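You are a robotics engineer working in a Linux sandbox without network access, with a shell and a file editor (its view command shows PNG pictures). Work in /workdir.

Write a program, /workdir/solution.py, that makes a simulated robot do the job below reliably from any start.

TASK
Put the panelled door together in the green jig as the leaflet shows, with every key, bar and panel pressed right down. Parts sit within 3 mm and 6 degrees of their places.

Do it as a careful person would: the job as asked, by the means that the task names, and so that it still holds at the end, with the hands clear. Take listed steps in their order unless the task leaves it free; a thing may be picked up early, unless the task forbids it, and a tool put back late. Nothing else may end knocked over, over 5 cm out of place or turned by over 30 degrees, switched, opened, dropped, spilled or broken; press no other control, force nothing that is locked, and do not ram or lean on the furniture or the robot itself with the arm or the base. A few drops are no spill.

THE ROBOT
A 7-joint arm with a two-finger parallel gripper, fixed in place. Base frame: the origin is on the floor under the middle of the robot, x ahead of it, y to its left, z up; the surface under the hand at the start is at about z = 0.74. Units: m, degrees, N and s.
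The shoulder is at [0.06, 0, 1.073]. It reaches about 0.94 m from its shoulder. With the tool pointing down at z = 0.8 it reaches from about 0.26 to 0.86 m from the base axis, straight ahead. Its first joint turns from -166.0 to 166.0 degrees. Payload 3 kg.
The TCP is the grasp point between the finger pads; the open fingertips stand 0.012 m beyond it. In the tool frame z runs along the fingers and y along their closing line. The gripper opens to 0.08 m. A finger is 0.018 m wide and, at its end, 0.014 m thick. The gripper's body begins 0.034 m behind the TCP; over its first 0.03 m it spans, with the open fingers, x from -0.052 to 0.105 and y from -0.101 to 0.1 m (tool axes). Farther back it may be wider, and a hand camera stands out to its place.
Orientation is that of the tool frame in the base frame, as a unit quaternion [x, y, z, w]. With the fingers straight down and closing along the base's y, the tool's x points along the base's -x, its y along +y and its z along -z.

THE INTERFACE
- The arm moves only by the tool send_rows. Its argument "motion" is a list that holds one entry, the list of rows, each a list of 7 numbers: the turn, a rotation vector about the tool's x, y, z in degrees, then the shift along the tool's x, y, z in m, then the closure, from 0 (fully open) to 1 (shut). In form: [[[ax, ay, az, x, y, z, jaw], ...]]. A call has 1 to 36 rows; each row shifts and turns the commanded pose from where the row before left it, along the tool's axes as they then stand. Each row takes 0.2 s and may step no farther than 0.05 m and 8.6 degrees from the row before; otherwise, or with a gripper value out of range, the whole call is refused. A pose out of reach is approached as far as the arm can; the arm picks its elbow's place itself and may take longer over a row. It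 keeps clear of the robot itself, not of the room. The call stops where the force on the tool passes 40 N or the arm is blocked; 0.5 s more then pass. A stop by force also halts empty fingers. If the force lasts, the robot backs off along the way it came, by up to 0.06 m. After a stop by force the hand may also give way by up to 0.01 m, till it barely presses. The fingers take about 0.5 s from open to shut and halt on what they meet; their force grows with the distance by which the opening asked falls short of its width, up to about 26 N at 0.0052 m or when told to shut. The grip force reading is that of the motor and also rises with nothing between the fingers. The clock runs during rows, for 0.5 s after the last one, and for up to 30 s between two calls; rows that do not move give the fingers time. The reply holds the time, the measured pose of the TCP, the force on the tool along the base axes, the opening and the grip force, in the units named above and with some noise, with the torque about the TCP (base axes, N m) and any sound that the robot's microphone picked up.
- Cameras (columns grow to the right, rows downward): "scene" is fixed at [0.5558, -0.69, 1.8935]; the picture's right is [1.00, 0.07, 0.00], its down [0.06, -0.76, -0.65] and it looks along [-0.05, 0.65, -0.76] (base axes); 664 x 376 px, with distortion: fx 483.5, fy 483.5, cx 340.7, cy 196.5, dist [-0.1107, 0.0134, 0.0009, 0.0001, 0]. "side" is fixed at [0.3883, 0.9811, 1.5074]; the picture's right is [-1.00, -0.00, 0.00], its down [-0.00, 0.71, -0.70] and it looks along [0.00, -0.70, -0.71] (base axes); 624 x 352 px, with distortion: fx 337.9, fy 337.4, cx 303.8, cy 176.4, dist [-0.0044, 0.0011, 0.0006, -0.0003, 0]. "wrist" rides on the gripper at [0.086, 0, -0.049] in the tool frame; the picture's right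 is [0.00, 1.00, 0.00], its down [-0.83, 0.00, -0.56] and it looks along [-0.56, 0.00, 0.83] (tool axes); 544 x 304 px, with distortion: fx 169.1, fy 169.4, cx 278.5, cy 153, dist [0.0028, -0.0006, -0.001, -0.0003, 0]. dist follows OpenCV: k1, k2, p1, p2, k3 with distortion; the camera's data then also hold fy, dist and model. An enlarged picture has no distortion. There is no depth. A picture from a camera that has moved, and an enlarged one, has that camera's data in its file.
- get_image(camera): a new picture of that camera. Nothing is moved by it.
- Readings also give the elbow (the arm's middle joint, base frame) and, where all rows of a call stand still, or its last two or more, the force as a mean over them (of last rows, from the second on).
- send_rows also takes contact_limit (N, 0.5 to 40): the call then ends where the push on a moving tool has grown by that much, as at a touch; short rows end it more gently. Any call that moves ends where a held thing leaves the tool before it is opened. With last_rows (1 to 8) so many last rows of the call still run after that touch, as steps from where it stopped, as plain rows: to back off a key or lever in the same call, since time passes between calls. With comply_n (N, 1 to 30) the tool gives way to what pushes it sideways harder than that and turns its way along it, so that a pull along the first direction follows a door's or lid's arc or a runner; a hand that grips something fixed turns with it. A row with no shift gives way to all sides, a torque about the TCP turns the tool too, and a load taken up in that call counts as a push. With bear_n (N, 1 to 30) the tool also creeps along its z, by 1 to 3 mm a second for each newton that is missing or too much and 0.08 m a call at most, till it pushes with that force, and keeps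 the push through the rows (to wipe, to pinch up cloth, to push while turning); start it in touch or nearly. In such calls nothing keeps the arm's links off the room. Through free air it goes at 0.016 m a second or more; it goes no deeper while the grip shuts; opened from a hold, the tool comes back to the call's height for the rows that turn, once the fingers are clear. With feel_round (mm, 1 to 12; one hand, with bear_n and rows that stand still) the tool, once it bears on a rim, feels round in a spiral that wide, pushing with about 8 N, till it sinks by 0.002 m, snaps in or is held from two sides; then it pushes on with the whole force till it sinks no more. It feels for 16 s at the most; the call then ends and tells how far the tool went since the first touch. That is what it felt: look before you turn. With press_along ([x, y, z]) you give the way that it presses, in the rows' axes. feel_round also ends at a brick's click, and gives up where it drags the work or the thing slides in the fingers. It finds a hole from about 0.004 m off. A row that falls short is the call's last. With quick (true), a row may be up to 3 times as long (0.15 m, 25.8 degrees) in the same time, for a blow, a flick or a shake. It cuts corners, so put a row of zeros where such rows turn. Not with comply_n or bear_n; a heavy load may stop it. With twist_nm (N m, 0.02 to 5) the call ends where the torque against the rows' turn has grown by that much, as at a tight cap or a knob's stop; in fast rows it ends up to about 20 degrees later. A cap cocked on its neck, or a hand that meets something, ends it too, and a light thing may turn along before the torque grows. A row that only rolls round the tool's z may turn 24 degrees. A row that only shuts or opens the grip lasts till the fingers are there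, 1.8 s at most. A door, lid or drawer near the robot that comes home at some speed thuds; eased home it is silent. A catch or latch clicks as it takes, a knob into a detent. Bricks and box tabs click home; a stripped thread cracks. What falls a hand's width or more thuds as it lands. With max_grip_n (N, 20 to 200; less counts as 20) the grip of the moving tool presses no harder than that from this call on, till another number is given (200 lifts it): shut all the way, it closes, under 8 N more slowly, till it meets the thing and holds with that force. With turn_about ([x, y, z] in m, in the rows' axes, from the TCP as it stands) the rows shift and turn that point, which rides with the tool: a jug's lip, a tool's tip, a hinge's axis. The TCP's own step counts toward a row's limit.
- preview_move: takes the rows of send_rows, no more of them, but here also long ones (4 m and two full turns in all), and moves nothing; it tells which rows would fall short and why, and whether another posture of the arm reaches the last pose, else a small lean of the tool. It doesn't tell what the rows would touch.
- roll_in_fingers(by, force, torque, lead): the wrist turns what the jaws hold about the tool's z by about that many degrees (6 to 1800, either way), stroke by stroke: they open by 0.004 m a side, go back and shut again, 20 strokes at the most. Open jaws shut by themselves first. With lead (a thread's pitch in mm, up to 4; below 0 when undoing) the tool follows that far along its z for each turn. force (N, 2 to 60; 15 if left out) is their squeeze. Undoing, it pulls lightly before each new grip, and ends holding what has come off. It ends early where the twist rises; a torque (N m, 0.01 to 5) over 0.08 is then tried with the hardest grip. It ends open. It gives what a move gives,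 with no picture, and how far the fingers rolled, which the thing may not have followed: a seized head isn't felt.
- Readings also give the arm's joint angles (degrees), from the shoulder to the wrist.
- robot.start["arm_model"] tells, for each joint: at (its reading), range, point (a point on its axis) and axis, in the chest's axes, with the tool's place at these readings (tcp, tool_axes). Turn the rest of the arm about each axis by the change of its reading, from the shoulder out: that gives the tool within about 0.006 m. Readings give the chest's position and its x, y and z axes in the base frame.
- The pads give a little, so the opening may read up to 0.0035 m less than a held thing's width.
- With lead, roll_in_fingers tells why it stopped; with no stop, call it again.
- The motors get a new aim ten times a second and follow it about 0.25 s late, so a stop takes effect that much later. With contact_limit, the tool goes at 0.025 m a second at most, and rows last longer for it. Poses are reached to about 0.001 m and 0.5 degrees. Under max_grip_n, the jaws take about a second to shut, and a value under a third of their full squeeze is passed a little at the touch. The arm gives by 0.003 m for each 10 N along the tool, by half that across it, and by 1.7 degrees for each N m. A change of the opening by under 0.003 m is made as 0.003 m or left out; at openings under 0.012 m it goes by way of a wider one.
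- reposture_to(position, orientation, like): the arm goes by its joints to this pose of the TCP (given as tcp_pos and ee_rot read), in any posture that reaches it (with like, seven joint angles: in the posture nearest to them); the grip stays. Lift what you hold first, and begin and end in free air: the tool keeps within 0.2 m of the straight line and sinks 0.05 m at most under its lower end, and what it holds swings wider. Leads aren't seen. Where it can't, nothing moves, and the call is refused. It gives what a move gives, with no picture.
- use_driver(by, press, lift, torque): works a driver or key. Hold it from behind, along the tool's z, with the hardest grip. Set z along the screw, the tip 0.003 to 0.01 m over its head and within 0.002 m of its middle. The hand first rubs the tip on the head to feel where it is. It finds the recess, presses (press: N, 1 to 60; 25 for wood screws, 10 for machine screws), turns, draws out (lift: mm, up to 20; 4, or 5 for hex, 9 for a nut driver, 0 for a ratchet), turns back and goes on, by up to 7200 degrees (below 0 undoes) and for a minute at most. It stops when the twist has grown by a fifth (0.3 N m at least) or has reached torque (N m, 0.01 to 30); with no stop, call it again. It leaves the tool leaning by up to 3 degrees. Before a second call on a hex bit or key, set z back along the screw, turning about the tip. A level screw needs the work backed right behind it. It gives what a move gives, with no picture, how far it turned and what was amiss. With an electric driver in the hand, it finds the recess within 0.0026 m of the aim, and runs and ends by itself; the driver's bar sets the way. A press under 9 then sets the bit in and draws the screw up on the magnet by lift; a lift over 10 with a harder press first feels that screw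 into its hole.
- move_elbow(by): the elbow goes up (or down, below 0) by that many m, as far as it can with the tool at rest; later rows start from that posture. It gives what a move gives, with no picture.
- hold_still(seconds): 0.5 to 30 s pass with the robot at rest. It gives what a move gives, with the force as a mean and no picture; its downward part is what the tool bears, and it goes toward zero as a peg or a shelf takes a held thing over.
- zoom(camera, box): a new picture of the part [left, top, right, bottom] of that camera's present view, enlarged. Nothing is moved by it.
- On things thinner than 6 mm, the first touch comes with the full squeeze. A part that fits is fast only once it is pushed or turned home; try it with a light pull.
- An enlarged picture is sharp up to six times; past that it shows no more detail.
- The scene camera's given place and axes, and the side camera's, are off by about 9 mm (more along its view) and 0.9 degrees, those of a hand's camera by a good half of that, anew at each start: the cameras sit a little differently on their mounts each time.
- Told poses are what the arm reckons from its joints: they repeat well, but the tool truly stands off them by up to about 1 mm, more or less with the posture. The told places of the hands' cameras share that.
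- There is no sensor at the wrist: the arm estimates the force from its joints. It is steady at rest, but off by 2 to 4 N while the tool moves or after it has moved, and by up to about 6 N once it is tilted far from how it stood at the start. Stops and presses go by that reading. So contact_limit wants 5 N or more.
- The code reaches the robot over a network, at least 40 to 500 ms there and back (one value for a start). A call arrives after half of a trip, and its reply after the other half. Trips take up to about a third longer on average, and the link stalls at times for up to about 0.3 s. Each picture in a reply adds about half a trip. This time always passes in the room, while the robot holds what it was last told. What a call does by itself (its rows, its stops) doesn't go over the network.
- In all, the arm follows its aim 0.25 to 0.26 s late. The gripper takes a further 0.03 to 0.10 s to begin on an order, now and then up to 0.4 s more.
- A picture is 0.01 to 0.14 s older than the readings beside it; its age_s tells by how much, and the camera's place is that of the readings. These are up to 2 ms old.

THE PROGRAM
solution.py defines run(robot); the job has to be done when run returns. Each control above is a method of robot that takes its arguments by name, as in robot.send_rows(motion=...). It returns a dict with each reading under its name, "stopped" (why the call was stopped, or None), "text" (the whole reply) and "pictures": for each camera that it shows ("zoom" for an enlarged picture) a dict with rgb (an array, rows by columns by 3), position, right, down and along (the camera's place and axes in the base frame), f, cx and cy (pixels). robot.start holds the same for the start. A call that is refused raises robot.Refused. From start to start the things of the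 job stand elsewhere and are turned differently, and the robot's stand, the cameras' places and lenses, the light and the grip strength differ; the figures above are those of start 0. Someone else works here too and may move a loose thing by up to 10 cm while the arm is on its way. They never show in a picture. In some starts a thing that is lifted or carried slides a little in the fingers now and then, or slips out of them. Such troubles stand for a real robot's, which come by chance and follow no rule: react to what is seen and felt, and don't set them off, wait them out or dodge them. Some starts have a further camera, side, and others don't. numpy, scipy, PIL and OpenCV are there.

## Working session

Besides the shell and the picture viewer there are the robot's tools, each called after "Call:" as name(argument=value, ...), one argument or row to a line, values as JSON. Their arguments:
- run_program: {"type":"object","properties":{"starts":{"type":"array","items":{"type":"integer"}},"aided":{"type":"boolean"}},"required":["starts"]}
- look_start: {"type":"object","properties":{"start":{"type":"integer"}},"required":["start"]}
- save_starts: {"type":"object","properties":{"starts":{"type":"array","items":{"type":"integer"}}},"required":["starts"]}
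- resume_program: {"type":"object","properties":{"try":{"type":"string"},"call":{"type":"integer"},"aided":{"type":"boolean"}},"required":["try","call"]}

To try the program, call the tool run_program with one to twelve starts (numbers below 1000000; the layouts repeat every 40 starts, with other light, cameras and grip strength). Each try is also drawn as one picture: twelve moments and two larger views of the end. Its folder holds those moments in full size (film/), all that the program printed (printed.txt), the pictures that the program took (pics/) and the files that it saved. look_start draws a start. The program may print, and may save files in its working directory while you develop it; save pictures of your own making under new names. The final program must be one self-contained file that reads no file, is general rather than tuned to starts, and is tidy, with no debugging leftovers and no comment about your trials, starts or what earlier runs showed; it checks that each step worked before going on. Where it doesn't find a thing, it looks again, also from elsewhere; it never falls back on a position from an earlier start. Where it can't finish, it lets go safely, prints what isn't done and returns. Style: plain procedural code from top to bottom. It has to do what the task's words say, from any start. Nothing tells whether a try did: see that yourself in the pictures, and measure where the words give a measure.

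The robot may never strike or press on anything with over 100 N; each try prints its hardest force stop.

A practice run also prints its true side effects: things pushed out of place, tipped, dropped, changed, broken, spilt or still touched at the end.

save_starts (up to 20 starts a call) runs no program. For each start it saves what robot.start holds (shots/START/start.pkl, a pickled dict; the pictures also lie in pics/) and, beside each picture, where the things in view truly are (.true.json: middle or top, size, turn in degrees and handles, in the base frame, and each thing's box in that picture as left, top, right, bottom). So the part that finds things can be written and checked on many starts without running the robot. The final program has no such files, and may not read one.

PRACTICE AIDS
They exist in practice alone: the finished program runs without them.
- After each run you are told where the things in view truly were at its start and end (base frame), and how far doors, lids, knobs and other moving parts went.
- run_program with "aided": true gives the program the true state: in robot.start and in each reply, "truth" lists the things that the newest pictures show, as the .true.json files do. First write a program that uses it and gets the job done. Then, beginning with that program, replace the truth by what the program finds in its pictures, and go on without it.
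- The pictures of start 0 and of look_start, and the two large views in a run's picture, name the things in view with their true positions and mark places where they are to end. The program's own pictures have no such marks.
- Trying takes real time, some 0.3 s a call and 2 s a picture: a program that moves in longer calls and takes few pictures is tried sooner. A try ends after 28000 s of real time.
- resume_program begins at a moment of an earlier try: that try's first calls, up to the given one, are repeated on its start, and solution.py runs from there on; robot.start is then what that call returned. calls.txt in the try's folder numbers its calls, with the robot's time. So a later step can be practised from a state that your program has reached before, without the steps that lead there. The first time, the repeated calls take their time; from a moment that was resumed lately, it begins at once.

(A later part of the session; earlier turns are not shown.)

```bash
cd /workdir && ls && wc -l src/*.py && cat src/00_head.py src/10_geom.py src/20_models.py src/30_arm.py
```

```text
build.sh
dev
pics
resume.sh
runs
shots
solution.py
src
start0
   48 src/00_head.py
  162 src/10_geom.py
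   41 src/20_models.py
  134 src/30_arm.py
  226 src/40_vision.py
   66 src/45_travel.py
  112 src/50_jig.py
  188 src/60_find.py
  120 src/65_plan.py
  242 src/70_handle.py
   60 src/90_run.py
 1399 total
"""Puts the panelled door together in the green jig.

Lengths are in mm and angles in degrees. Poses are 4 x 4 matrices in the base frame.
A part's frame lies in the middle of its underside, x along its length.
The jig's frame lies in the middle of its green face, x along it and y away from the robot.
"""
import itertools

import cv2
import numpy as np
from scipy.optimize import least_squares
from scipy.spatial import cKDTree
from scipy.spatial.transform import Rotation

TABLE_HEIGHT, MAT_HEIGHT, JIG_HEIGHT = 740, 748, 754   # first guesses; the pictures refine them

CLEAR_HEIGHT = 792                                       # over everything that lies on the table

# symmetry: the turn after which a part looks the same; tint: weights on log red, green and blue that bring out
# its wood; face: the height of its widest face; glimpse: the least agreement of edges and contrast of colour in a
# wide view; sure: the least agreement in close views; grips: x, y and heading of the hand on it; tips: how high
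# over its underside the fingertips go; width: between the fingers; entry: how far it sinks into its seat; floor:
# how high over the jig the fingertips have to stay; presses: where along it it is pressed down.
MAPLE, OAK, WALNUT = (1, 0, 0), (0.3, 1, -1), (3, -3, 0)
MEMBER = dict(count=2, symmetry=360, tint=MAPLE, face=18, glimpse=(0.45, 0.2), sure=0.55, tips=7, width=36, floor=0, presses=(0,))
BAR = dict(symmetry=180, tint=MAPLE, glimpse=(0.25, 0.25), sure=0.5, width=12, entry=13, floor=0)
PANEL = dict(symmetry=90, face=4, glimpse=(0.45, 0.4), sure=0.45, grips=[(0, 0, 0), (0, 0, 90)], tips=11, width=34, entry=13,
             floor=19.5, presses=(0,))
KIT = {'stile': dict(MEMBER, entry=9.5, grips=[(x, -2, 0) for x in (0, 14, -14, 60, -60)]),
       'rail': dict(MEMBER, entry=18, grips=[(x, -2, 0) for x in (15, -15, 35, -35)]),
       'key': dict(count=4, symmetry=180, tint=WALNUT, face=14, glimpse=(0, 0.4), sure=0.45, grips=[(0, 0, 90)], tips=14.5,
                   width=24, entry=13, floor=0, presses=(0,)),
       'middle bar': dict(BAR, count=1, face=17, tips=7, presses=(0, -85, 85), grips=[(x, 0, 0) for x in (0, 15, -15, 60, -60)]),
       'cross bar': dict(BAR, count=2, face=12, tips=2.5, presses=(0, -52, 52), grips=[(x, 0, 0) for x in (19, -19, 40, -40)]),
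       'oak panel': dict(PANEL, count=2, tint=OAK),
       'walnut panel': dict(PANEL, count=4, tint=WALNUT)}

# The leaflet's steps: each part with its place and heading in the jig.
STEPS = ([('stile', (0, 84, 0), 180), ('stile', (0, -84, 0), 0), ('rail', (121, 0, 0), 90), ('rail', (-121, 0, 0), -90)]
         + [('key', (122 * x, 85 * y, 5), -45 * x * y) for y in (1, -1) for x in (1, -1)]
         + [('middle bar', (0, 0, 0), 0), ('cross bar', (-37, 0, 5), 90), ('cross bar', (37, 0, 5), 90)]
         + [('oak panel', (0, y, 5), 0) for y in (37, -37)]
         + [('walnut panel', (x, y, 5), 0) for x in (-74, 74) for y in (37, -37)])

arm = {}     # the robot and its latest readings
world = {}   # what is known of the jig and the parts


# ---------------------------------------------------------------- poses (4 x 4, lengths in mm)

def pose(at=(0, 0, 0), yaw=0.0):
    T = turn((0, 0, yaw))
    T[:3, 3] = at
    return T


def turn(degrees):
    T = np.eye(4)
    T[:3, :3] = Rotation.from_rotvec(degrees, degrees=True).as_matrix()
    return T


def inv(T):
    return np.linalg.inv(T)


def apply(T, points):
    return np.asarray(points, float) @ T[:3, :3].T + T[:3, 3]


def twist(v):
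    """The pose of a shift (mm) and a rotation vector (degrees)."""
    return pose(v[:3]) @ turn(v[3:])


def untwist(T):
    return np.r_[T[:3, 3], Rotation.from_matrix(T[:3, :3]).as_rotvec(degrees=True)]


def yaw_of(T):
    return np.degrees(np.arctan2(T[1, 0], T[0, 0]))


def lean_of(T):
    return np.degrees(np.arccos(np.clip(T[2, 2], -1, 1)))


def unit(v):
    return v / (np.linalg.norm(v, axis=-1, keepdims=True) + 1e-12)


# ---------------------------------------------------------------- solids made of convex pieces

def plane(normal, point):
    n = unit(np.array(normal, float))
    return np.r_[n, -n @ point]


def prism(outline, z0, z1, bevel=0.0, rise=None, foot=0.0):
    """Planes round a convex, anticlockwise outline; the top rim may be bevelled and the foot chamfered."""
    rise = bevel if rise is None else rise
    planes = [plane((0, 0, -1), (0, 0, z0)), plane((0, 0, 1), (0, 0, z1))]
    for a, b in zip(outline, outline[1:] + outline[:1]):
        n = unit(np.array([b[1] - a[1], a[0] - b[0]], float))
        planes.append(plane((*n, 0), (*a, 0)))
        if bevel:
            planes.append(plane((*(n * rise), bevel), (*a, z1 - rise)))
        if foot:
            planes.append(plane((*n, -1), (*a, z0 + foot)))
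    return np.array(planes)


def block(x0, x1, y0, y1, z0, z1, bevel=0.0, rise=None, foot=0.0):
    (x0, x1), (y0, y1) = sorted((x0, x1)), sorted((y0, y1))
    return prism([(x0, y0), (x1, y0), (x1, y1), (x0, y1)], z0, z1, bevel, rise, foot)


def piece_edges(planes):
    """Ends of the edges of a convex piece."""
    i, j = np.triu_indices(len(planes), 1)
    along = np.cross(planes[i, :3], planes[j, :3])
    crossing = np.linalg.norm(along, axis=1) > 1e-3
    i, j, along = i[crossing], j[crossing], unit(along[crossing])
    foot = np.linalg.solve(np.stack([planes[i, :3], planes[j, :3], along], 1),
                           np.stack([-planes[i, 3], -planes[j, 3], 0 * i], 1)[..., None])[..., 0]
    lo, hi = clip_lines(foot @ planes[:, :3].T + planes[:, 3] - 1e-6, along @ planes[:, :3].T)
    real = hi - lo > 0.05
    return (foot + lo[:, None] * along)[real], (foot + hi[:, None] * along)[real]


def clip_lines(offset, slope):
    """The stretch of each line on which offset + t * slope < 0 for all planes (last axis)."""
    slope = np.where(np.abs(slope) < 1e-9, 1e-12, slope)
    t = -offset / slope
    return np.where(slope < 0, t, -1e6).max(-1), np.where(slope > 0, t, 1e6).min(-1)


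def cut(pieces, hole):
    """The convex pieces that are left when a convex hole is taken out."""
    left = []
    for piece in pieces:
        if not has_volume(np.vstack([piece, hole])):
            left.append(piece)
            continue
        for k in range(len(hole)):
            rest = np.vstack([piece, hole[:k], -hole[k:k + 1]])
            if has_volume(rest):
                left.append(rest)
    return left


def has_volume(planes):
    return len(piece_edges(planes + (0, 0, 0, 0.02))[0]) >= 6


def distance(model, points):
    """About how far points lie outside a model; below zero within it."""
    planes = model['planes']
    heights = points.reshape(-1, 3) @ planes[..., :3].reshape(-1, 3).T + planes[..., 3].ravel()
    return heights.reshape(*points.shape[:-1], *planes.shape[:2]).max(-1).min(-1)


def inside(model, points, margin=0.0):
    return distance(model, points) < margin


def solid(pieces, spacing=2.0):
    """A model: planes and corners of its pieces, and points with directions along its true edges."""
    corners = [np.unique(np.vstack(piece_edges(p)).round(3), axis=0) for p in pieces]
    pieces = [np.unique(p[(np.abs(c @ p[:, :3].T + p[:, 3]) < 0.01).sum(0) >= 3].round(9), axis=0)
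              for p, c in zip(pieces, corners)]
    most = max(len(p) for p in pieces)
    model = {'planes': np.array([np.vstack([p] + [p[:1]] * (most - len(p))) for p in pieces]),
             'corners': corners, 'spacing': spacing}
    ring = np.radians(np.arange(2.1, 360, 10))[:, None]
    points, ways = [], []
    for piece in pieces:
        for a, b in zip(*piece_edges(piece)):
            count = int(round(np.linalg.norm(b - a) / spacing))
            along = unit(b - a)
            u = unit(np.cross(along, (0.3, 0.5, 0.8)))
            spots = a + (b - a) * (np.arange(count)[:, None] + 0.5) / max(count, 1)
            filled = inside(model, spots[:, None] + 0.1 * (np.cos(ring) * u + np.sin(ring) * np.cross(along, u))).sum(1)
            for spot in spots[(filled != len(ring) // 2) & (filled != len(ring))]:
                points.append(spot)
                ways.append(along)
    points, ways = np.array(points), np.array(ways)
    twins = [j for i, j in cKDTree(points).query_pairs(0.3 * spacing)
             if np.linalg.norm(np.cross(points[j] - points[i], ways[i])) < 0.05 and abs(ways[i] @ ways[j]) > 0.999]
    model['points'], model['ways'] = np.delete(points, twins, 0), np.delete(ways, twins, 0)
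    model['low'], model['high'] = np.vstack(corners).min(0), np.vstack(corners).max(0)
    lattice = np.stack(np.meshgrid(*[np.arange(a + 2, b, max(5, spacing)) for a, b in zip(model['low'], model['high'])]), -1).reshape(-1, 3)
    model['core'] = lattice[inside(model, lattice)]
    return model


def hidden(points, eye, bodies):
    """Which points the bodies, pairs of model and pose, hide from the eye."""
    result = np.zeros(len(points), bool)
    for model, T in bodies:
        start, end = apply(inv(T), points), apply(inv(T), eye)
        way = unit(end - start)
        lo, hi = clip_lines(np.hstack([model['low'] - start, start - model['high']]), np.hstack([-way, way]))
        near = np.flatnonzero(~result & (hi > np.maximum(lo, 0)))
        normals = model['planes'][..., :3]
        lo, hi = clip_lines(np.einsum('nc,kmc->nkm', start[near], normals) + model['planes'][..., 3] + 0.01,
                            np.einsum('nc,kmc->nkm', way[near], normals))
        result[near] = (hi > np.maximum(lo, 0) + 0.02).any(1)
    return result


# ---------------------------------------------------------------- the kit

def frame_member(length, notches):
    """A mitred stile or rail. Its outer edge is at -y; the ledge and the notches are at +y."""
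    h = length / 2
    pieces = [prism([(-h, -20), (h, -20), (h - 40, 20), (40 - h, 20)], 0, 5, foot=0.8),
              prism([(-h, -20), (h, -20), (h - 36, 16), (36 - h, 16)], 5, 18)]
    for x in notches:
        pieces = cut(pieces, block(x - 6.5, x + 6.5, 8.5, 30, 5, 30))
    for s in (1, -1):
        mouth = pose((s * (h - 19), -1, 0), -90 - 45 * s)
        outline = apply(mouth, [(-2, -4, 0), (12.5, -7.6, 0), (12.5, 7.6, 0), (-2, 4, 0)])
        pieces = cut(pieces, prism([tuple(p[:2]) for p in outline], 5, 30))
    return pieces


def kit_models():
    jig = [block(-160, 160, -123, 123, -12, 0)]
    for sx, sy in itertools.product((1, -1), repeat=2):
        jig += [block(sx * 96, sx * 157.4, sy * 104.4, sy * 120.4, 0, 9.1, 1.5),
                block(sx * 141.4, sx * 157.4, sy * 59, sy * 120.4, 0, 9.1, 1.5),
                block(sx * 70.6, sx * 100.6, sy * 33.5, sy * 63.5, 0, 4.2, 1.3)]
    middle = [block(-112, 112, -5.9, 5.9, 5, 18), block(-100.4, 100.4, -9.9, 9.9, 0, 5, foot=0.8)]
    for x in (-37, 37):
        middle = cut(middle, block(x - 6.5, x + 6.5, -9, 9, 11.3, 30))
    key = [prism([(0, -4 * s), (12 * s, -7 * s), (12 * s, 7 * s), (0, 4 * s)], 0, 25, 1.0, foot=1.0)[:-2] for s in (1, -1)]
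    panel = [block(-30.6, 30.6, -30.6, 30.6, 0, 8, 13.6, 3, 1.0), block(-17, 17, -17, 17, 8, 20, 1.5)]
    finger = [block(-9.5, 9.5, -0.5, 14, -10, 12), block(-11, 11, 1, 28, -45, -10)]
    return {'jig': solid(jig, 3.0),
            'leaflet': solid([block(-211, 211, 0, 300, -4.1, 0)], 6.0),
            'finger': solid(finger),
            'hand': solid([block(-52, 105, -101, 101, -64, -34), block(-60, 105, -101, 101, -200, -64)], 15.0),
            'stile': solid(frame_member(282, (-37, 37))),
            'rail': solid(frame_member(208, (0,))),
            'key': solid(key, 1.0),
            'middle bar': solid(middle),
            'cross bar': solid(cut([block(-75.2, 75.2, -5.8, 5.8, 0, 13.1, foot=0.7)], block(-6.5, 6.5, -9, 9, -5, 6.6))),
            'oak panel': solid(panel),
            'walnut panel': solid(panel)}


# ---------------------------------------------------------------- the arm

def note(reply):
    """Keeps the readings of a reply."""
    T = np.eye(4)
    T[:3, :3] = Rotation.from_quat(reply['ee_rot']).as_matrix()
    T[:3, 3] = np.array(reply['tcp_pos']) * 1000
    arm.update(tool=T, joints=np.array(reply['joint angles']), opening=reply['opening'] * 1000,
               force=np.array(reply['contact_force']), stopped=reply['stopped'])
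    arm['text'] = reply['text']  #dev
    if arm['load'] and arm['opening'] < arm['width'] - 5:
        dbg('LOST', arm['load'][0], (inv(world['jig']) @ arm['tool'] @ arm['load'][1])[:3, 3])  #dev
        unload()


def unload():
    """Notes where the held part has left the fingers."""
    arm['left'], arm['load'] = arm['tool'] @ arm['load'][1], None


def hand(at, yaw, tilt=0.0):
    """The tool pointing down, with its camera looking along yaw; a tilt makes it look more steeply."""
    return pose(at, yaw) @ turn((0, 180 + tilt, 0))


def forward(joints):
    """The tool's pose and its Jacobian (per radian) at these joint angles."""
    model = arm['model']
    turns = Rotation.from_rotvec(model['axis'] * (joints - model['at'])[:, None], degrees=True).as_matrix()
    R, t, axes, points = np.eye(3), model['chest'], [], []
    for Q, axis, point in zip(turns, model['axis'], model['point']):
        axes.append(R @ axis)
        points.append(R @ point + t)
        R, t = R @ Q, t + R @ (point - Q @ point)
    T = np.eye(4)
    T[:3, :3], T[:3, 3] = R @ model['tool_axes'], R @ model['tcp'] + t
    return T, np.hstack([np.cross(axes, T[:3, 3] - points), axes]).T


def solve_joints(T, joints, fixed):
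    """Joint angles near these, with one of them kept fixed, that give a tool pose; None if there are none."""
    free, scale = np.arange(7) != fixed, np.array([1, 1, 1, 300, 300, 300])
    for _ in range(25):
        now, jacobian = forward(joints)
        error = scale * np.r_[T[:3, 3] - now[:3, 3], Rotation.from_matrix(T[:3, :3] @ now[:3, :3].T).as_rotvec()]
        if np.linalg.norm(error) < 0.3:
            return joints
        J = jacobian[:, free] * scale[:, None]
        step = np.degrees(np.linalg.solve(J.T @ J + 30 * np.eye(6), J.T @ error))
        joints[free] += step * min(1, 25 / np.abs(step).max())
    return None


def posture(T):
    """Joint angles that reach a tool pose, or None. The elbow is upright; only for near poses may the forearm roll."""
    bearing, (low, high) = bearing_of(T[:3, 3]), arm['model']['range'].T
    roll = bearing - np.degrees(np.arctan2(-T[0, 1], T[1, 1]))
    seeds = [((0, 15, 0, 115, 0, 55, 0), 2)]
    if np.linalg.norm(T[:2, 3] - 200 * T[:2, 2] - arm['model']['shoulder']) < 350:
        seeds += [((-0.15 * a, 20, 0.25 * a, 155, a, -14, -0.9 * a), 4) for a in (145, -145, 155, -155, 125, -125)]
    for seed, fixed in seeds:
        joints = np.array(seed, float)
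        joints[0] += bearing
        joints[6] = (joints[6] + roll + 225) % 360 - 225
        joints = solve_joints(T, joints, fixed)
        if joints is not None and (joints > low + 4).all() and (joints < high - 4).all() and joints[3] > 33:
            return joints
    return None


def bearing_of(point):
    """The heading from the shoulder to a point."""
    return np.degrees(np.arctan2(*(point[:2] - arm['model']['shoulder'])[::-1]))


def rows_between(start, end, step):
    """Rows that take the tool along a straight line."""
    move = untwist(inv(start) @ end)
    count = int(max(1, np.ceil(np.linalg.norm(move[:3]) / step), np.ceil(np.linalg.norm(move[3:]) / 6)))
    return [[*(move[3:] / count), *(turn(-move[3:] * k / count)[:3, :3] @ move[:3] / count / 1000), arm['jaw']]
            for k in range(count)]


def send(rows, **options):
    for first in range(0, len(rows), 36):
        motion = [[[float(v) for v in row] for row in rows[first:first + 36]]]
        note(arm['robot'].send_rows(motion=motion, **options))
        if arm['stopped']:
            break


def still(count):
    return [[0, 0, 0, 0, 0, 0, arm['jaw']]] * count


def move(T, step=25.0, rest=0):
    """Takes the tool straight to a pose and rests for some rows; tells whether it got there."""
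    send(rows_between(arm['aim'], T, step) + still(rest))
    arrived = not arm['stopped'] and np.linalg.norm(arm['tool'][:3, 3] - T[:3, 3]) < 3
    arm['aim'] = T if arrived else arm['tool']
    return arrived


def jaws(opening):
    arm['jaw'] = 1 - opening / 80
    send(still(1))


def swing(T, joints, splits=2):
    """Takes the arm by its joints to a pose, in shorter swings if need be; tells whether it got there."""
    try:
        note(arm['robot'].reposture_to(position=(T[:3, 3] / 1000).tolist(), like=joints.tolist(),
                                       orientation=Rotation.from_matrix(T[:3, :3]).as_quat().tolist()))
    except arm['robot'].Refused:
        halfway = (arm['joints'] + joints) / 2
        return splits > 0 and swing(forward(halfway)[0], halfway, splits - 1) and swing(T, joints, splits - 1)
    arrived = not arm['stopped'] and np.linalg.norm(arm['tool'][:3, 3] - T[:3, 3]) < 3
    arm['aim'] = T if arrived else arm['tool']
    return arrived


def wake(robot):
    start = robot.start
    model = start['arm_model']
    arm.update(robot=robot, jaw=0.0, load=None, width=0.0, offset=np.zeros(3), model={
        'at': np.array(model['at']), 'range': np.array(model['range']), 'axis': unit(np.array(model['axis'])),
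        'point': np.array(model['point']) * 1000, 'tcp': np.array(model['tcp']) * 1000,
        'tool_axes': np.array(model['tool_axes']).T, 'chest': np.array(start['chest position']) * 1000})
    arm['model']['shoulder'] = (arm['model']['chest'] + arm['model']['point'][0])[:2]
    note(start)
    arm['aim'] = arm['tool']
    arm['mount'] = arm['told mount'] = inv(arm['tool']) @ told_pose(start['pictures']['wrist'])
```

```bash
cd /workdir && cat src/70_handle.py src/90_run.py
```

```text
# ---------------------------------------------------------------- picking up and putting down

def steer(goal, heights, within=0.25):
    """Stops at one height after another over a goal, making up for how the tool stands off, till it is right over it."""
    bias = np.zeros(4)
    for count, height in enumerate(heights):
        spot = lowered(goal, -height)
        if not move(pose(spot[:3, 3] + bias[:3], bias[3]) @ pose(-spot[:3, 3]) @ spot, 5, 2):
            return False
        error = np.r_[(arm['tool'] - spot)[:2, 3], 0, yaw_of(arm['tool'] @ inv(spot))]
        dbg('steer', error)  #dev
        if count and np.abs(error).max() < within:
            break
        bias -= 0.7 * error
    return True


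def feel_down(by, limit, step, up=(0, 0, 1)):
    """Lowers the tool till it has gone so far or meets with so much force; tells whether it met it."""
    T = pose(-by * np.array(up)) @ arm['aim']
    send(rows_between(arm['aim'], T, step), contact_limit=limit)
    arm['aim'] = arm['tool'] if arm['stopped'] else T
    dbg('feel', by, 'short', arm['tool'][2, 3] - T[2, 3], arm['force'], str(arm['stopped'])[:40])  #dev
    return bool(arm['stopped'])


def pick_up(name, T, views, grip, width, play, others):
    """Takes a part by the grip after a last look; tells whether it is in the hand."""
    up = approach(T @ grip)
    fingertips = min(apply(S, model['corners'][0])[:, 2].min() for model, S in fingers_at(T @ grip, width))
    rise = corners_of(name, T)[:, 2].max() - fingertips + 8 if name in ('key', 'oak panel', 'walnut panel') else 19
    jaws(width + 30)
    if not travel(raised(pose(rise * up) @ T @ grip)):
        return False
    view = take('wrist', box_of(name, T, 8), 5)
    T, _ = fit(views + [view], name, T, (1, 1, 1, 2, 2, 2), bodies_of(others))
    agreed = agreement([view], name, T, bodies_of(others))
    dbg('last look', T[:3, 3], lean_of(T), agreed); dbg_draw(view, [(name, T)])  #dev
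    if agreed < 0.25:
        return False
    flat = np.abs(box_of(name, levelled(name, T)) - box_of(name, T)).max() < 1
    T = levelled(name, T) if flat else T
    arm['jaw'] = 1 - (width + play) / 80
    if not steer(pose((rise - 4) * up) @ T @ grip, (3, 0)):
        return False
    feel_down(rise - 4, 8, 3, up)
    if arm['tool'][2, 3] < (T @ grip)[2, 3] + 6.5:
        jaws(0)
    dbg('grip', arm['opening'], untwist(inv(T @ grip) @ arm['tool']), arm['force'])  #dev
    if arm['jaw'] < 1 or abs(arm['opening'] - width + 1) > 2.5:
        let_go(width + play)
        return False
    held = inv(arm['tool']) @ T
    arm['load'] = (name, pose((0, (inv(grip) - held)[1, 3], 0)) @ held)
    arm['width'] = width
    if flat and upright(T) and abs(T[2, 3] - MAT_HEIGHT) < 3:
        world['spots'].append(T[:3, 3])
    return True


def let_go(opening):
    if arm['load']:
        unload()
    jaws(opening)
    move(pose(15 * approach(arm['aim'])) @ arm['aim'], 5)


def look_at_load(points=(), others=()):
    """Finds out how the held part sits in the fingers now; gives the view, or None if the part isn't seen there."""
    if not arm['load']:
        return None
    name, held = arm['load']
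    view = take('wrist', np.vstack([box_of(name, arm['tool'] @ held, 9), *points]), 5)
    T, tool, others = view['tool'] @ held, view['tool'], bodies_of(others)
    fits = []
    for spread, sigma in (((0, 0, 0, 0, 0, 0), (0.5, 0.5, 0.4, 0.5, 0.7, 0.7)), ((0, 0, 9, 0, 12, 0), (0.5, 0.5, 5, 0.5, 5, 0.7)),
                          ((7, 0, 9, 0, 12, 0), (5, 1, 5, 1, 5, 1))):
        fits.append(fit([view], name, search([view], name, T, spread, others, tool), sigma, others, tool, T))
    found, agreed = next(f for f in fits if f[1] > max(f[1] for f in fits) - 0.1)
    dbg('load', np.array([f[1] for f in fits]), untwist(inv(tool) @ found @ inv(held))); dbg_draw(view, [(name, found)])  #dev
    if agreed < 0.2:
        return None
    arm['load'] = (name, inv(tool) @ found)
    return view


def put_down(S):
    """Sets the held part down in a pose, by feel."""
    goal = S @ inv(arm['load'][1])
    if travel(raised(goal)) and arm['load']:
        look_at_load()
        name, held = arm['load']
        goal = lowered(goal, corners_of(name, goal @ held)[:, 2].min() - corners_of(name, S)[:, 2].min())
        if not feel_down(arm['aim'][2, 3] - goal[2, 3] - 5, 8, 5):
            feel_down(6.5, 6, 1.2)
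        let_go(arm['width'] + 14)


def put_aside(others):
    """Frees the hand: the held part goes to a free spot, or else straight down."""
    name, held = arm['load']
    for S in resting_places(name, levelled(name, arm['tool'] @ held), others):
        if can_stand(S @ inv(held), arm['width'] + 14, others):
            put_down(S)
            break
    if arm['load']:
        feel_down(120, 7, 2.5)
        let_go(arm['width'] + 8)


# ---------------------------------------------------------------- putting in

def roomiest(name, seat):
    """The pose near a seat that leaves a part the most room to its neighbours as they really sit."""
    if name in ('stile', 'rail'):
        return seat
    points = world['models'][name]['points']
    points = points[points[:, 2] < 6] + (0, 0, 2.5)
    points = points[np.min([distance(m, apply(inv(S) @ seat, points)) for m, S in bodies_of(world['placed'].values())], 0) < 2]

    def squeeze(x):
        moved = apply(seat @ pose((x[0], x[1], 0), x[2]), points)
        gaps = np.min([distance(m, apply(inv(S), moved)) for m, S in bodies_of(world['placed'].values())], 0)
        return np.r_[np.exp(-gaps), 0.3 * x]

    x = least_squares(squeeze, np.zeros(3), bounds=(-1, 1)).x
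    dbg('roomiest', x)  #dev
    return seat @ pose((x[0], x[1], 0), x[2])


def line_up(name, seat):
    """Looks at the held part and the door under it; gives the pose of the seat as seen from here, or None."""
    target = world['jig'] @ seat
    view = look_at_load(box_of(name, target, 15), placed_parts())
    if view is None:
        return None
    load = bodies_of([(name, view['tool'] @ arm['load'][1])])
    C = correction([view], placed_parts(), target, (0.3, 0.3, 0.2, 0.03, 0.03, 0.06), load, reaches=(4, 3, 2))
    dbg('door', untwist(inv(target) @ C @ target)); dbg_draw(view, [(name, load[0][1])] + [(n, C @ S) for n, S in placed_parts()])  #dev
    return C @ target


def feel_round():
    """Bears on the held part and lets the robot feel round for the opening under it."""
    down = -arm['tool'][2, :3]
    send(still(2), bear_n=14, feel_round=3, press_along=down.tolist())
    dbg('feel round', arm['tool'][:3, 3] - arm['aim'][:3, 3], arm['force'], arm['stopped'])  #dev
    arm['aim'] = arm['tool']


def lower_in(name, goal, feeling):
    """Takes the tool from just over a seat down towards its goal; if asked, it feels round where the part stands on the rim."""
    kit = KIT[name]
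    # A rail starts a little outward, so that it slides down between the mitres.
    outward = pose(-1.3 * (goal @ arm['load'][1])[:3, 1] * (name == 'rail'))
    if not steer(lowered(outward @ goal, -kit['entry']), (4.5, 3, 2, 3, 2)):
        return
    if name == 'rail' and not feel_down(arm['tool'][2, 3] - goal[2, 3] - 12.5, 8, 1.5):
        steer(goal, (12, 11.5, 11))
    if arm['load']:
        feel_down(arm['tool'][2, 3] - max(goal[2, 3] - 1.5, world['jig'][2, 3] + kit['floor'] + 12), 20, 1.5)
    if arm['load'] and feeling and not kit['floor'] and -3 < arm['tool'][2, 3] - goal[2, 3] - kit['entry'] < 1.5:
        feel_round()
    dbg('left', arm['tool'][2, 3] - goal[2, 3], untwist(inv(goal) @ arm['tool']))  #dev


def put_in(name, seat):
    """Lowers the held part into its seat and lets go of it there; tells whether it went in."""
    kit = KIT[name]
    for attempt in range(3):
        roomy = roomiest(name, seat)
        target = world['jig'] @ roomy
        if not arm['load'] or not travel(raised(target @ inv(arm['load'][1]))) or not look_at_load():
            return False
        if not move(lowered(target @ inv(arm['load'][1]), -kit['entry'] - 6), 5, 2):
            return False
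        target = line_up(name, roomy)
        if target is None:
            return False
        lower_in(name, target @ inv(arm['load'][1]), attempt > 0)
        view = look_at_load(box_of(name, target, 5), placed_parts())
        if not arm['load']:
            return False
        off = box_of(name, (view or arm)['tool'] @ arm['load'][1]) - box_of(name, target)
        dbg('off', np.abs(off).max(0))  #dev
        if off[:, 2].max() < kit['entry'] - 3.5 and np.abs(off[::2, :2]).max() < 2.5:
            let_go(kit['width'] + 6)
            return True
        move(lowered(arm['aim'], -kit['entry'] - 4), 4)
        check_door()
    return False


def press(name, seat):
    """Presses a part down with the shut fingertips; tells whether it sits right down."""
    kit, proud = KIT[name], []
    for x in kit['presses']:
        spot = apply(world['jig'] @ seat, (x, 0, world['models'][name]['high'][2] + 12))
        headings = np.r_[yaw_of(arm['aim'] @ turn((0, 180, 0))), bearing_of(spot) + np.array([0, 90, -90, 180])]
        top = next((hand(spot, h) for h in headings if can_stand(hand(spot, h), 0, [])), None)
        if top is None or not travel(raised(top, 6)):
            return False
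        jaws(0)
        if arm['opening'] > 2:
            let_go(kit['width'] + 10)
            return False
        feel_down(arm['tool'][2, 3] - spot[2] + 14, 30, 1.8)
        proud.append(arm['tool'][2, 3] - spot[2])
        move(raised(top, 6), 10)
    # Heights by touch differ a little from those by sight, alike for all parts.
    usual, allowed = (np.median(world['touches']), 1.2) if world['touches'] else (0, 2.2)
    dbg('press', np.array(proud), usual)  #dev
    down = np.abs(np.array(proud) - usual).max() < allowed
    world['touches'] += proud if down else []
    return down


def check_door():
    """Looks at the door and notes where the jig, which may slide, and the parts in it stand now."""
    J = world['jig']
    view = view_of(J[:3, 3], box_of('jig', J, 8), itertools.product((230, 270), yaw_of(J) + np.array([90, -90]), (8, 18)))
    if view is None:
        return
    load = bodies_of([(arm['load'][0], view['tool'] @ arm['load'][1])] if arm['load'] else [])
    for spread in ((5, 5, 0, 0, 0, 1.5), (30, 30, 0, 0, 0, 8)):
        T = search([view], 'jig', J, spread, bodies_of(placed_parts()[1:]) + load, step=1.5)
        parts = bodies_of((name, T @ seat) for name, seat in world['placed'].values())
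        T, agreed = fit([view], 'jig', T, (3, 3, 0.01, 0.001, 0.001, 1), parts + load, reaches=(3, 2))
        dbg('jig', agreed, untwist(inv(J) @ T)[[0, 1, 5]])  #dev
        if agreed > 0.6:
            world['jig'] = T
            break
    seen = []  #dev
    for step, (name, seat) in world['placed'].items():
        others = bodies_of([('jig', world['jig'])] + [(n, world['jig'] @ S) for n, S in world['placed'].values() if S is not seat])
        drawn = pose(STEPS[step][1], 45 * round(yaw_of(seat) / 45))
        T, agreed = fit([view], name, world['jig'] @ drawn, (0.5, 0.5, 0.01, 0.01, 0.01, 0.5), others + load, reaches=(3, 2))
        world['placed'][step] = (name, inv(world['jig']) @ T if agreed > 0.3 else drawn)
        seen.append(agreed)  #dev
    dbg('parts', np.array(seen)); dbg_draw(view, placed_parts())  #dev


# ---------------------------------------------------------------- the job

def fetch_and_fit(step):
    """One round of work on a step: moves a part into its seat, or nearer to that; tells whether it is in."""
    dbg_snap()  #dev
    name, seat = STEPS[step][0], pose(*STEPS[step][1:])
    found = locate(name)
    if found is None:
        return False
    (T, views), others = found, placed_parts() + world['loose']
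    S = min((seat @ pose(yaw=yaw) for yaw in range(0, 360, KIT[name]['symmetry'])),
            key=lambda S: np.abs(box_of(name, T) - box_of(name, world['jig'] @ S)).max())
    off = box_of(name, T) - box_of(name, world['jig'] @ S)
    if not (np.abs(off[::2, :2]).max() < 2 and off[:, 2].max() < 6 and press(name, S)):
        fitting = plan_fitting(name, T, seat, others)
        plan = fitting or plan_shifting(name, T, seat, others)
        dbg('plan', 'fit' if fitting else 'shift' if plan else None, plan and untwist(plan[0]), plan and plan[1:3])  #dev
        if plan is None:
            world['loose'].append((name, T))
            return False
        grip, width, play, S = plan
        if not pick_up(name, T, views, grip, width, play, others):
            survey(name, T[:3, 3])
            return False
        if not fitting:
            put_down(S)
        if not (fitting and put_in(name, S) and press(name, S)):
            if arm['load']:
                put_aside(others)
            world['loose'].insert(0, (name, settled(name, levelled(name, arm['left']))))
            return False
    world['placed'][step] = (name, S)
    check_door()
    return True


def assemble():
    """Goes through the leaflet's steps, then presses all parts once more; tells whether all are in and down."""
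    for step in range(len(STEPS)):
        dbg('=====', step, STEPS[step][0])  #dev
        if step not in world['placed'] and not any(fetch_and_fit(step) for _ in range(8)):
            return False
    for step, (name, seat) in sorted(world['placed'].items()):
        if not press(name, seat) and not press(name, seat):
            world['loose'].insert(0, (name, world['jig'] @ seat))
            del world['placed'][step]
    return len(world['placed']) == len(STEPS)


def run(robot):
    wake(robot)
    world.update(models=kit_models(), placed={}, loose=[], absent=[], spots=[], touches=[])
    if not find_jig():
        print('Not done: the jig was not found, so no part is in it.')
        return
    if not assemble() and not assemble():
        print('Not done:', ', '.join(name for step, (name, _, _) in enumerate(STEPS) if step not in world['placed']))
    move(raised(arm['aim'], 80))
```

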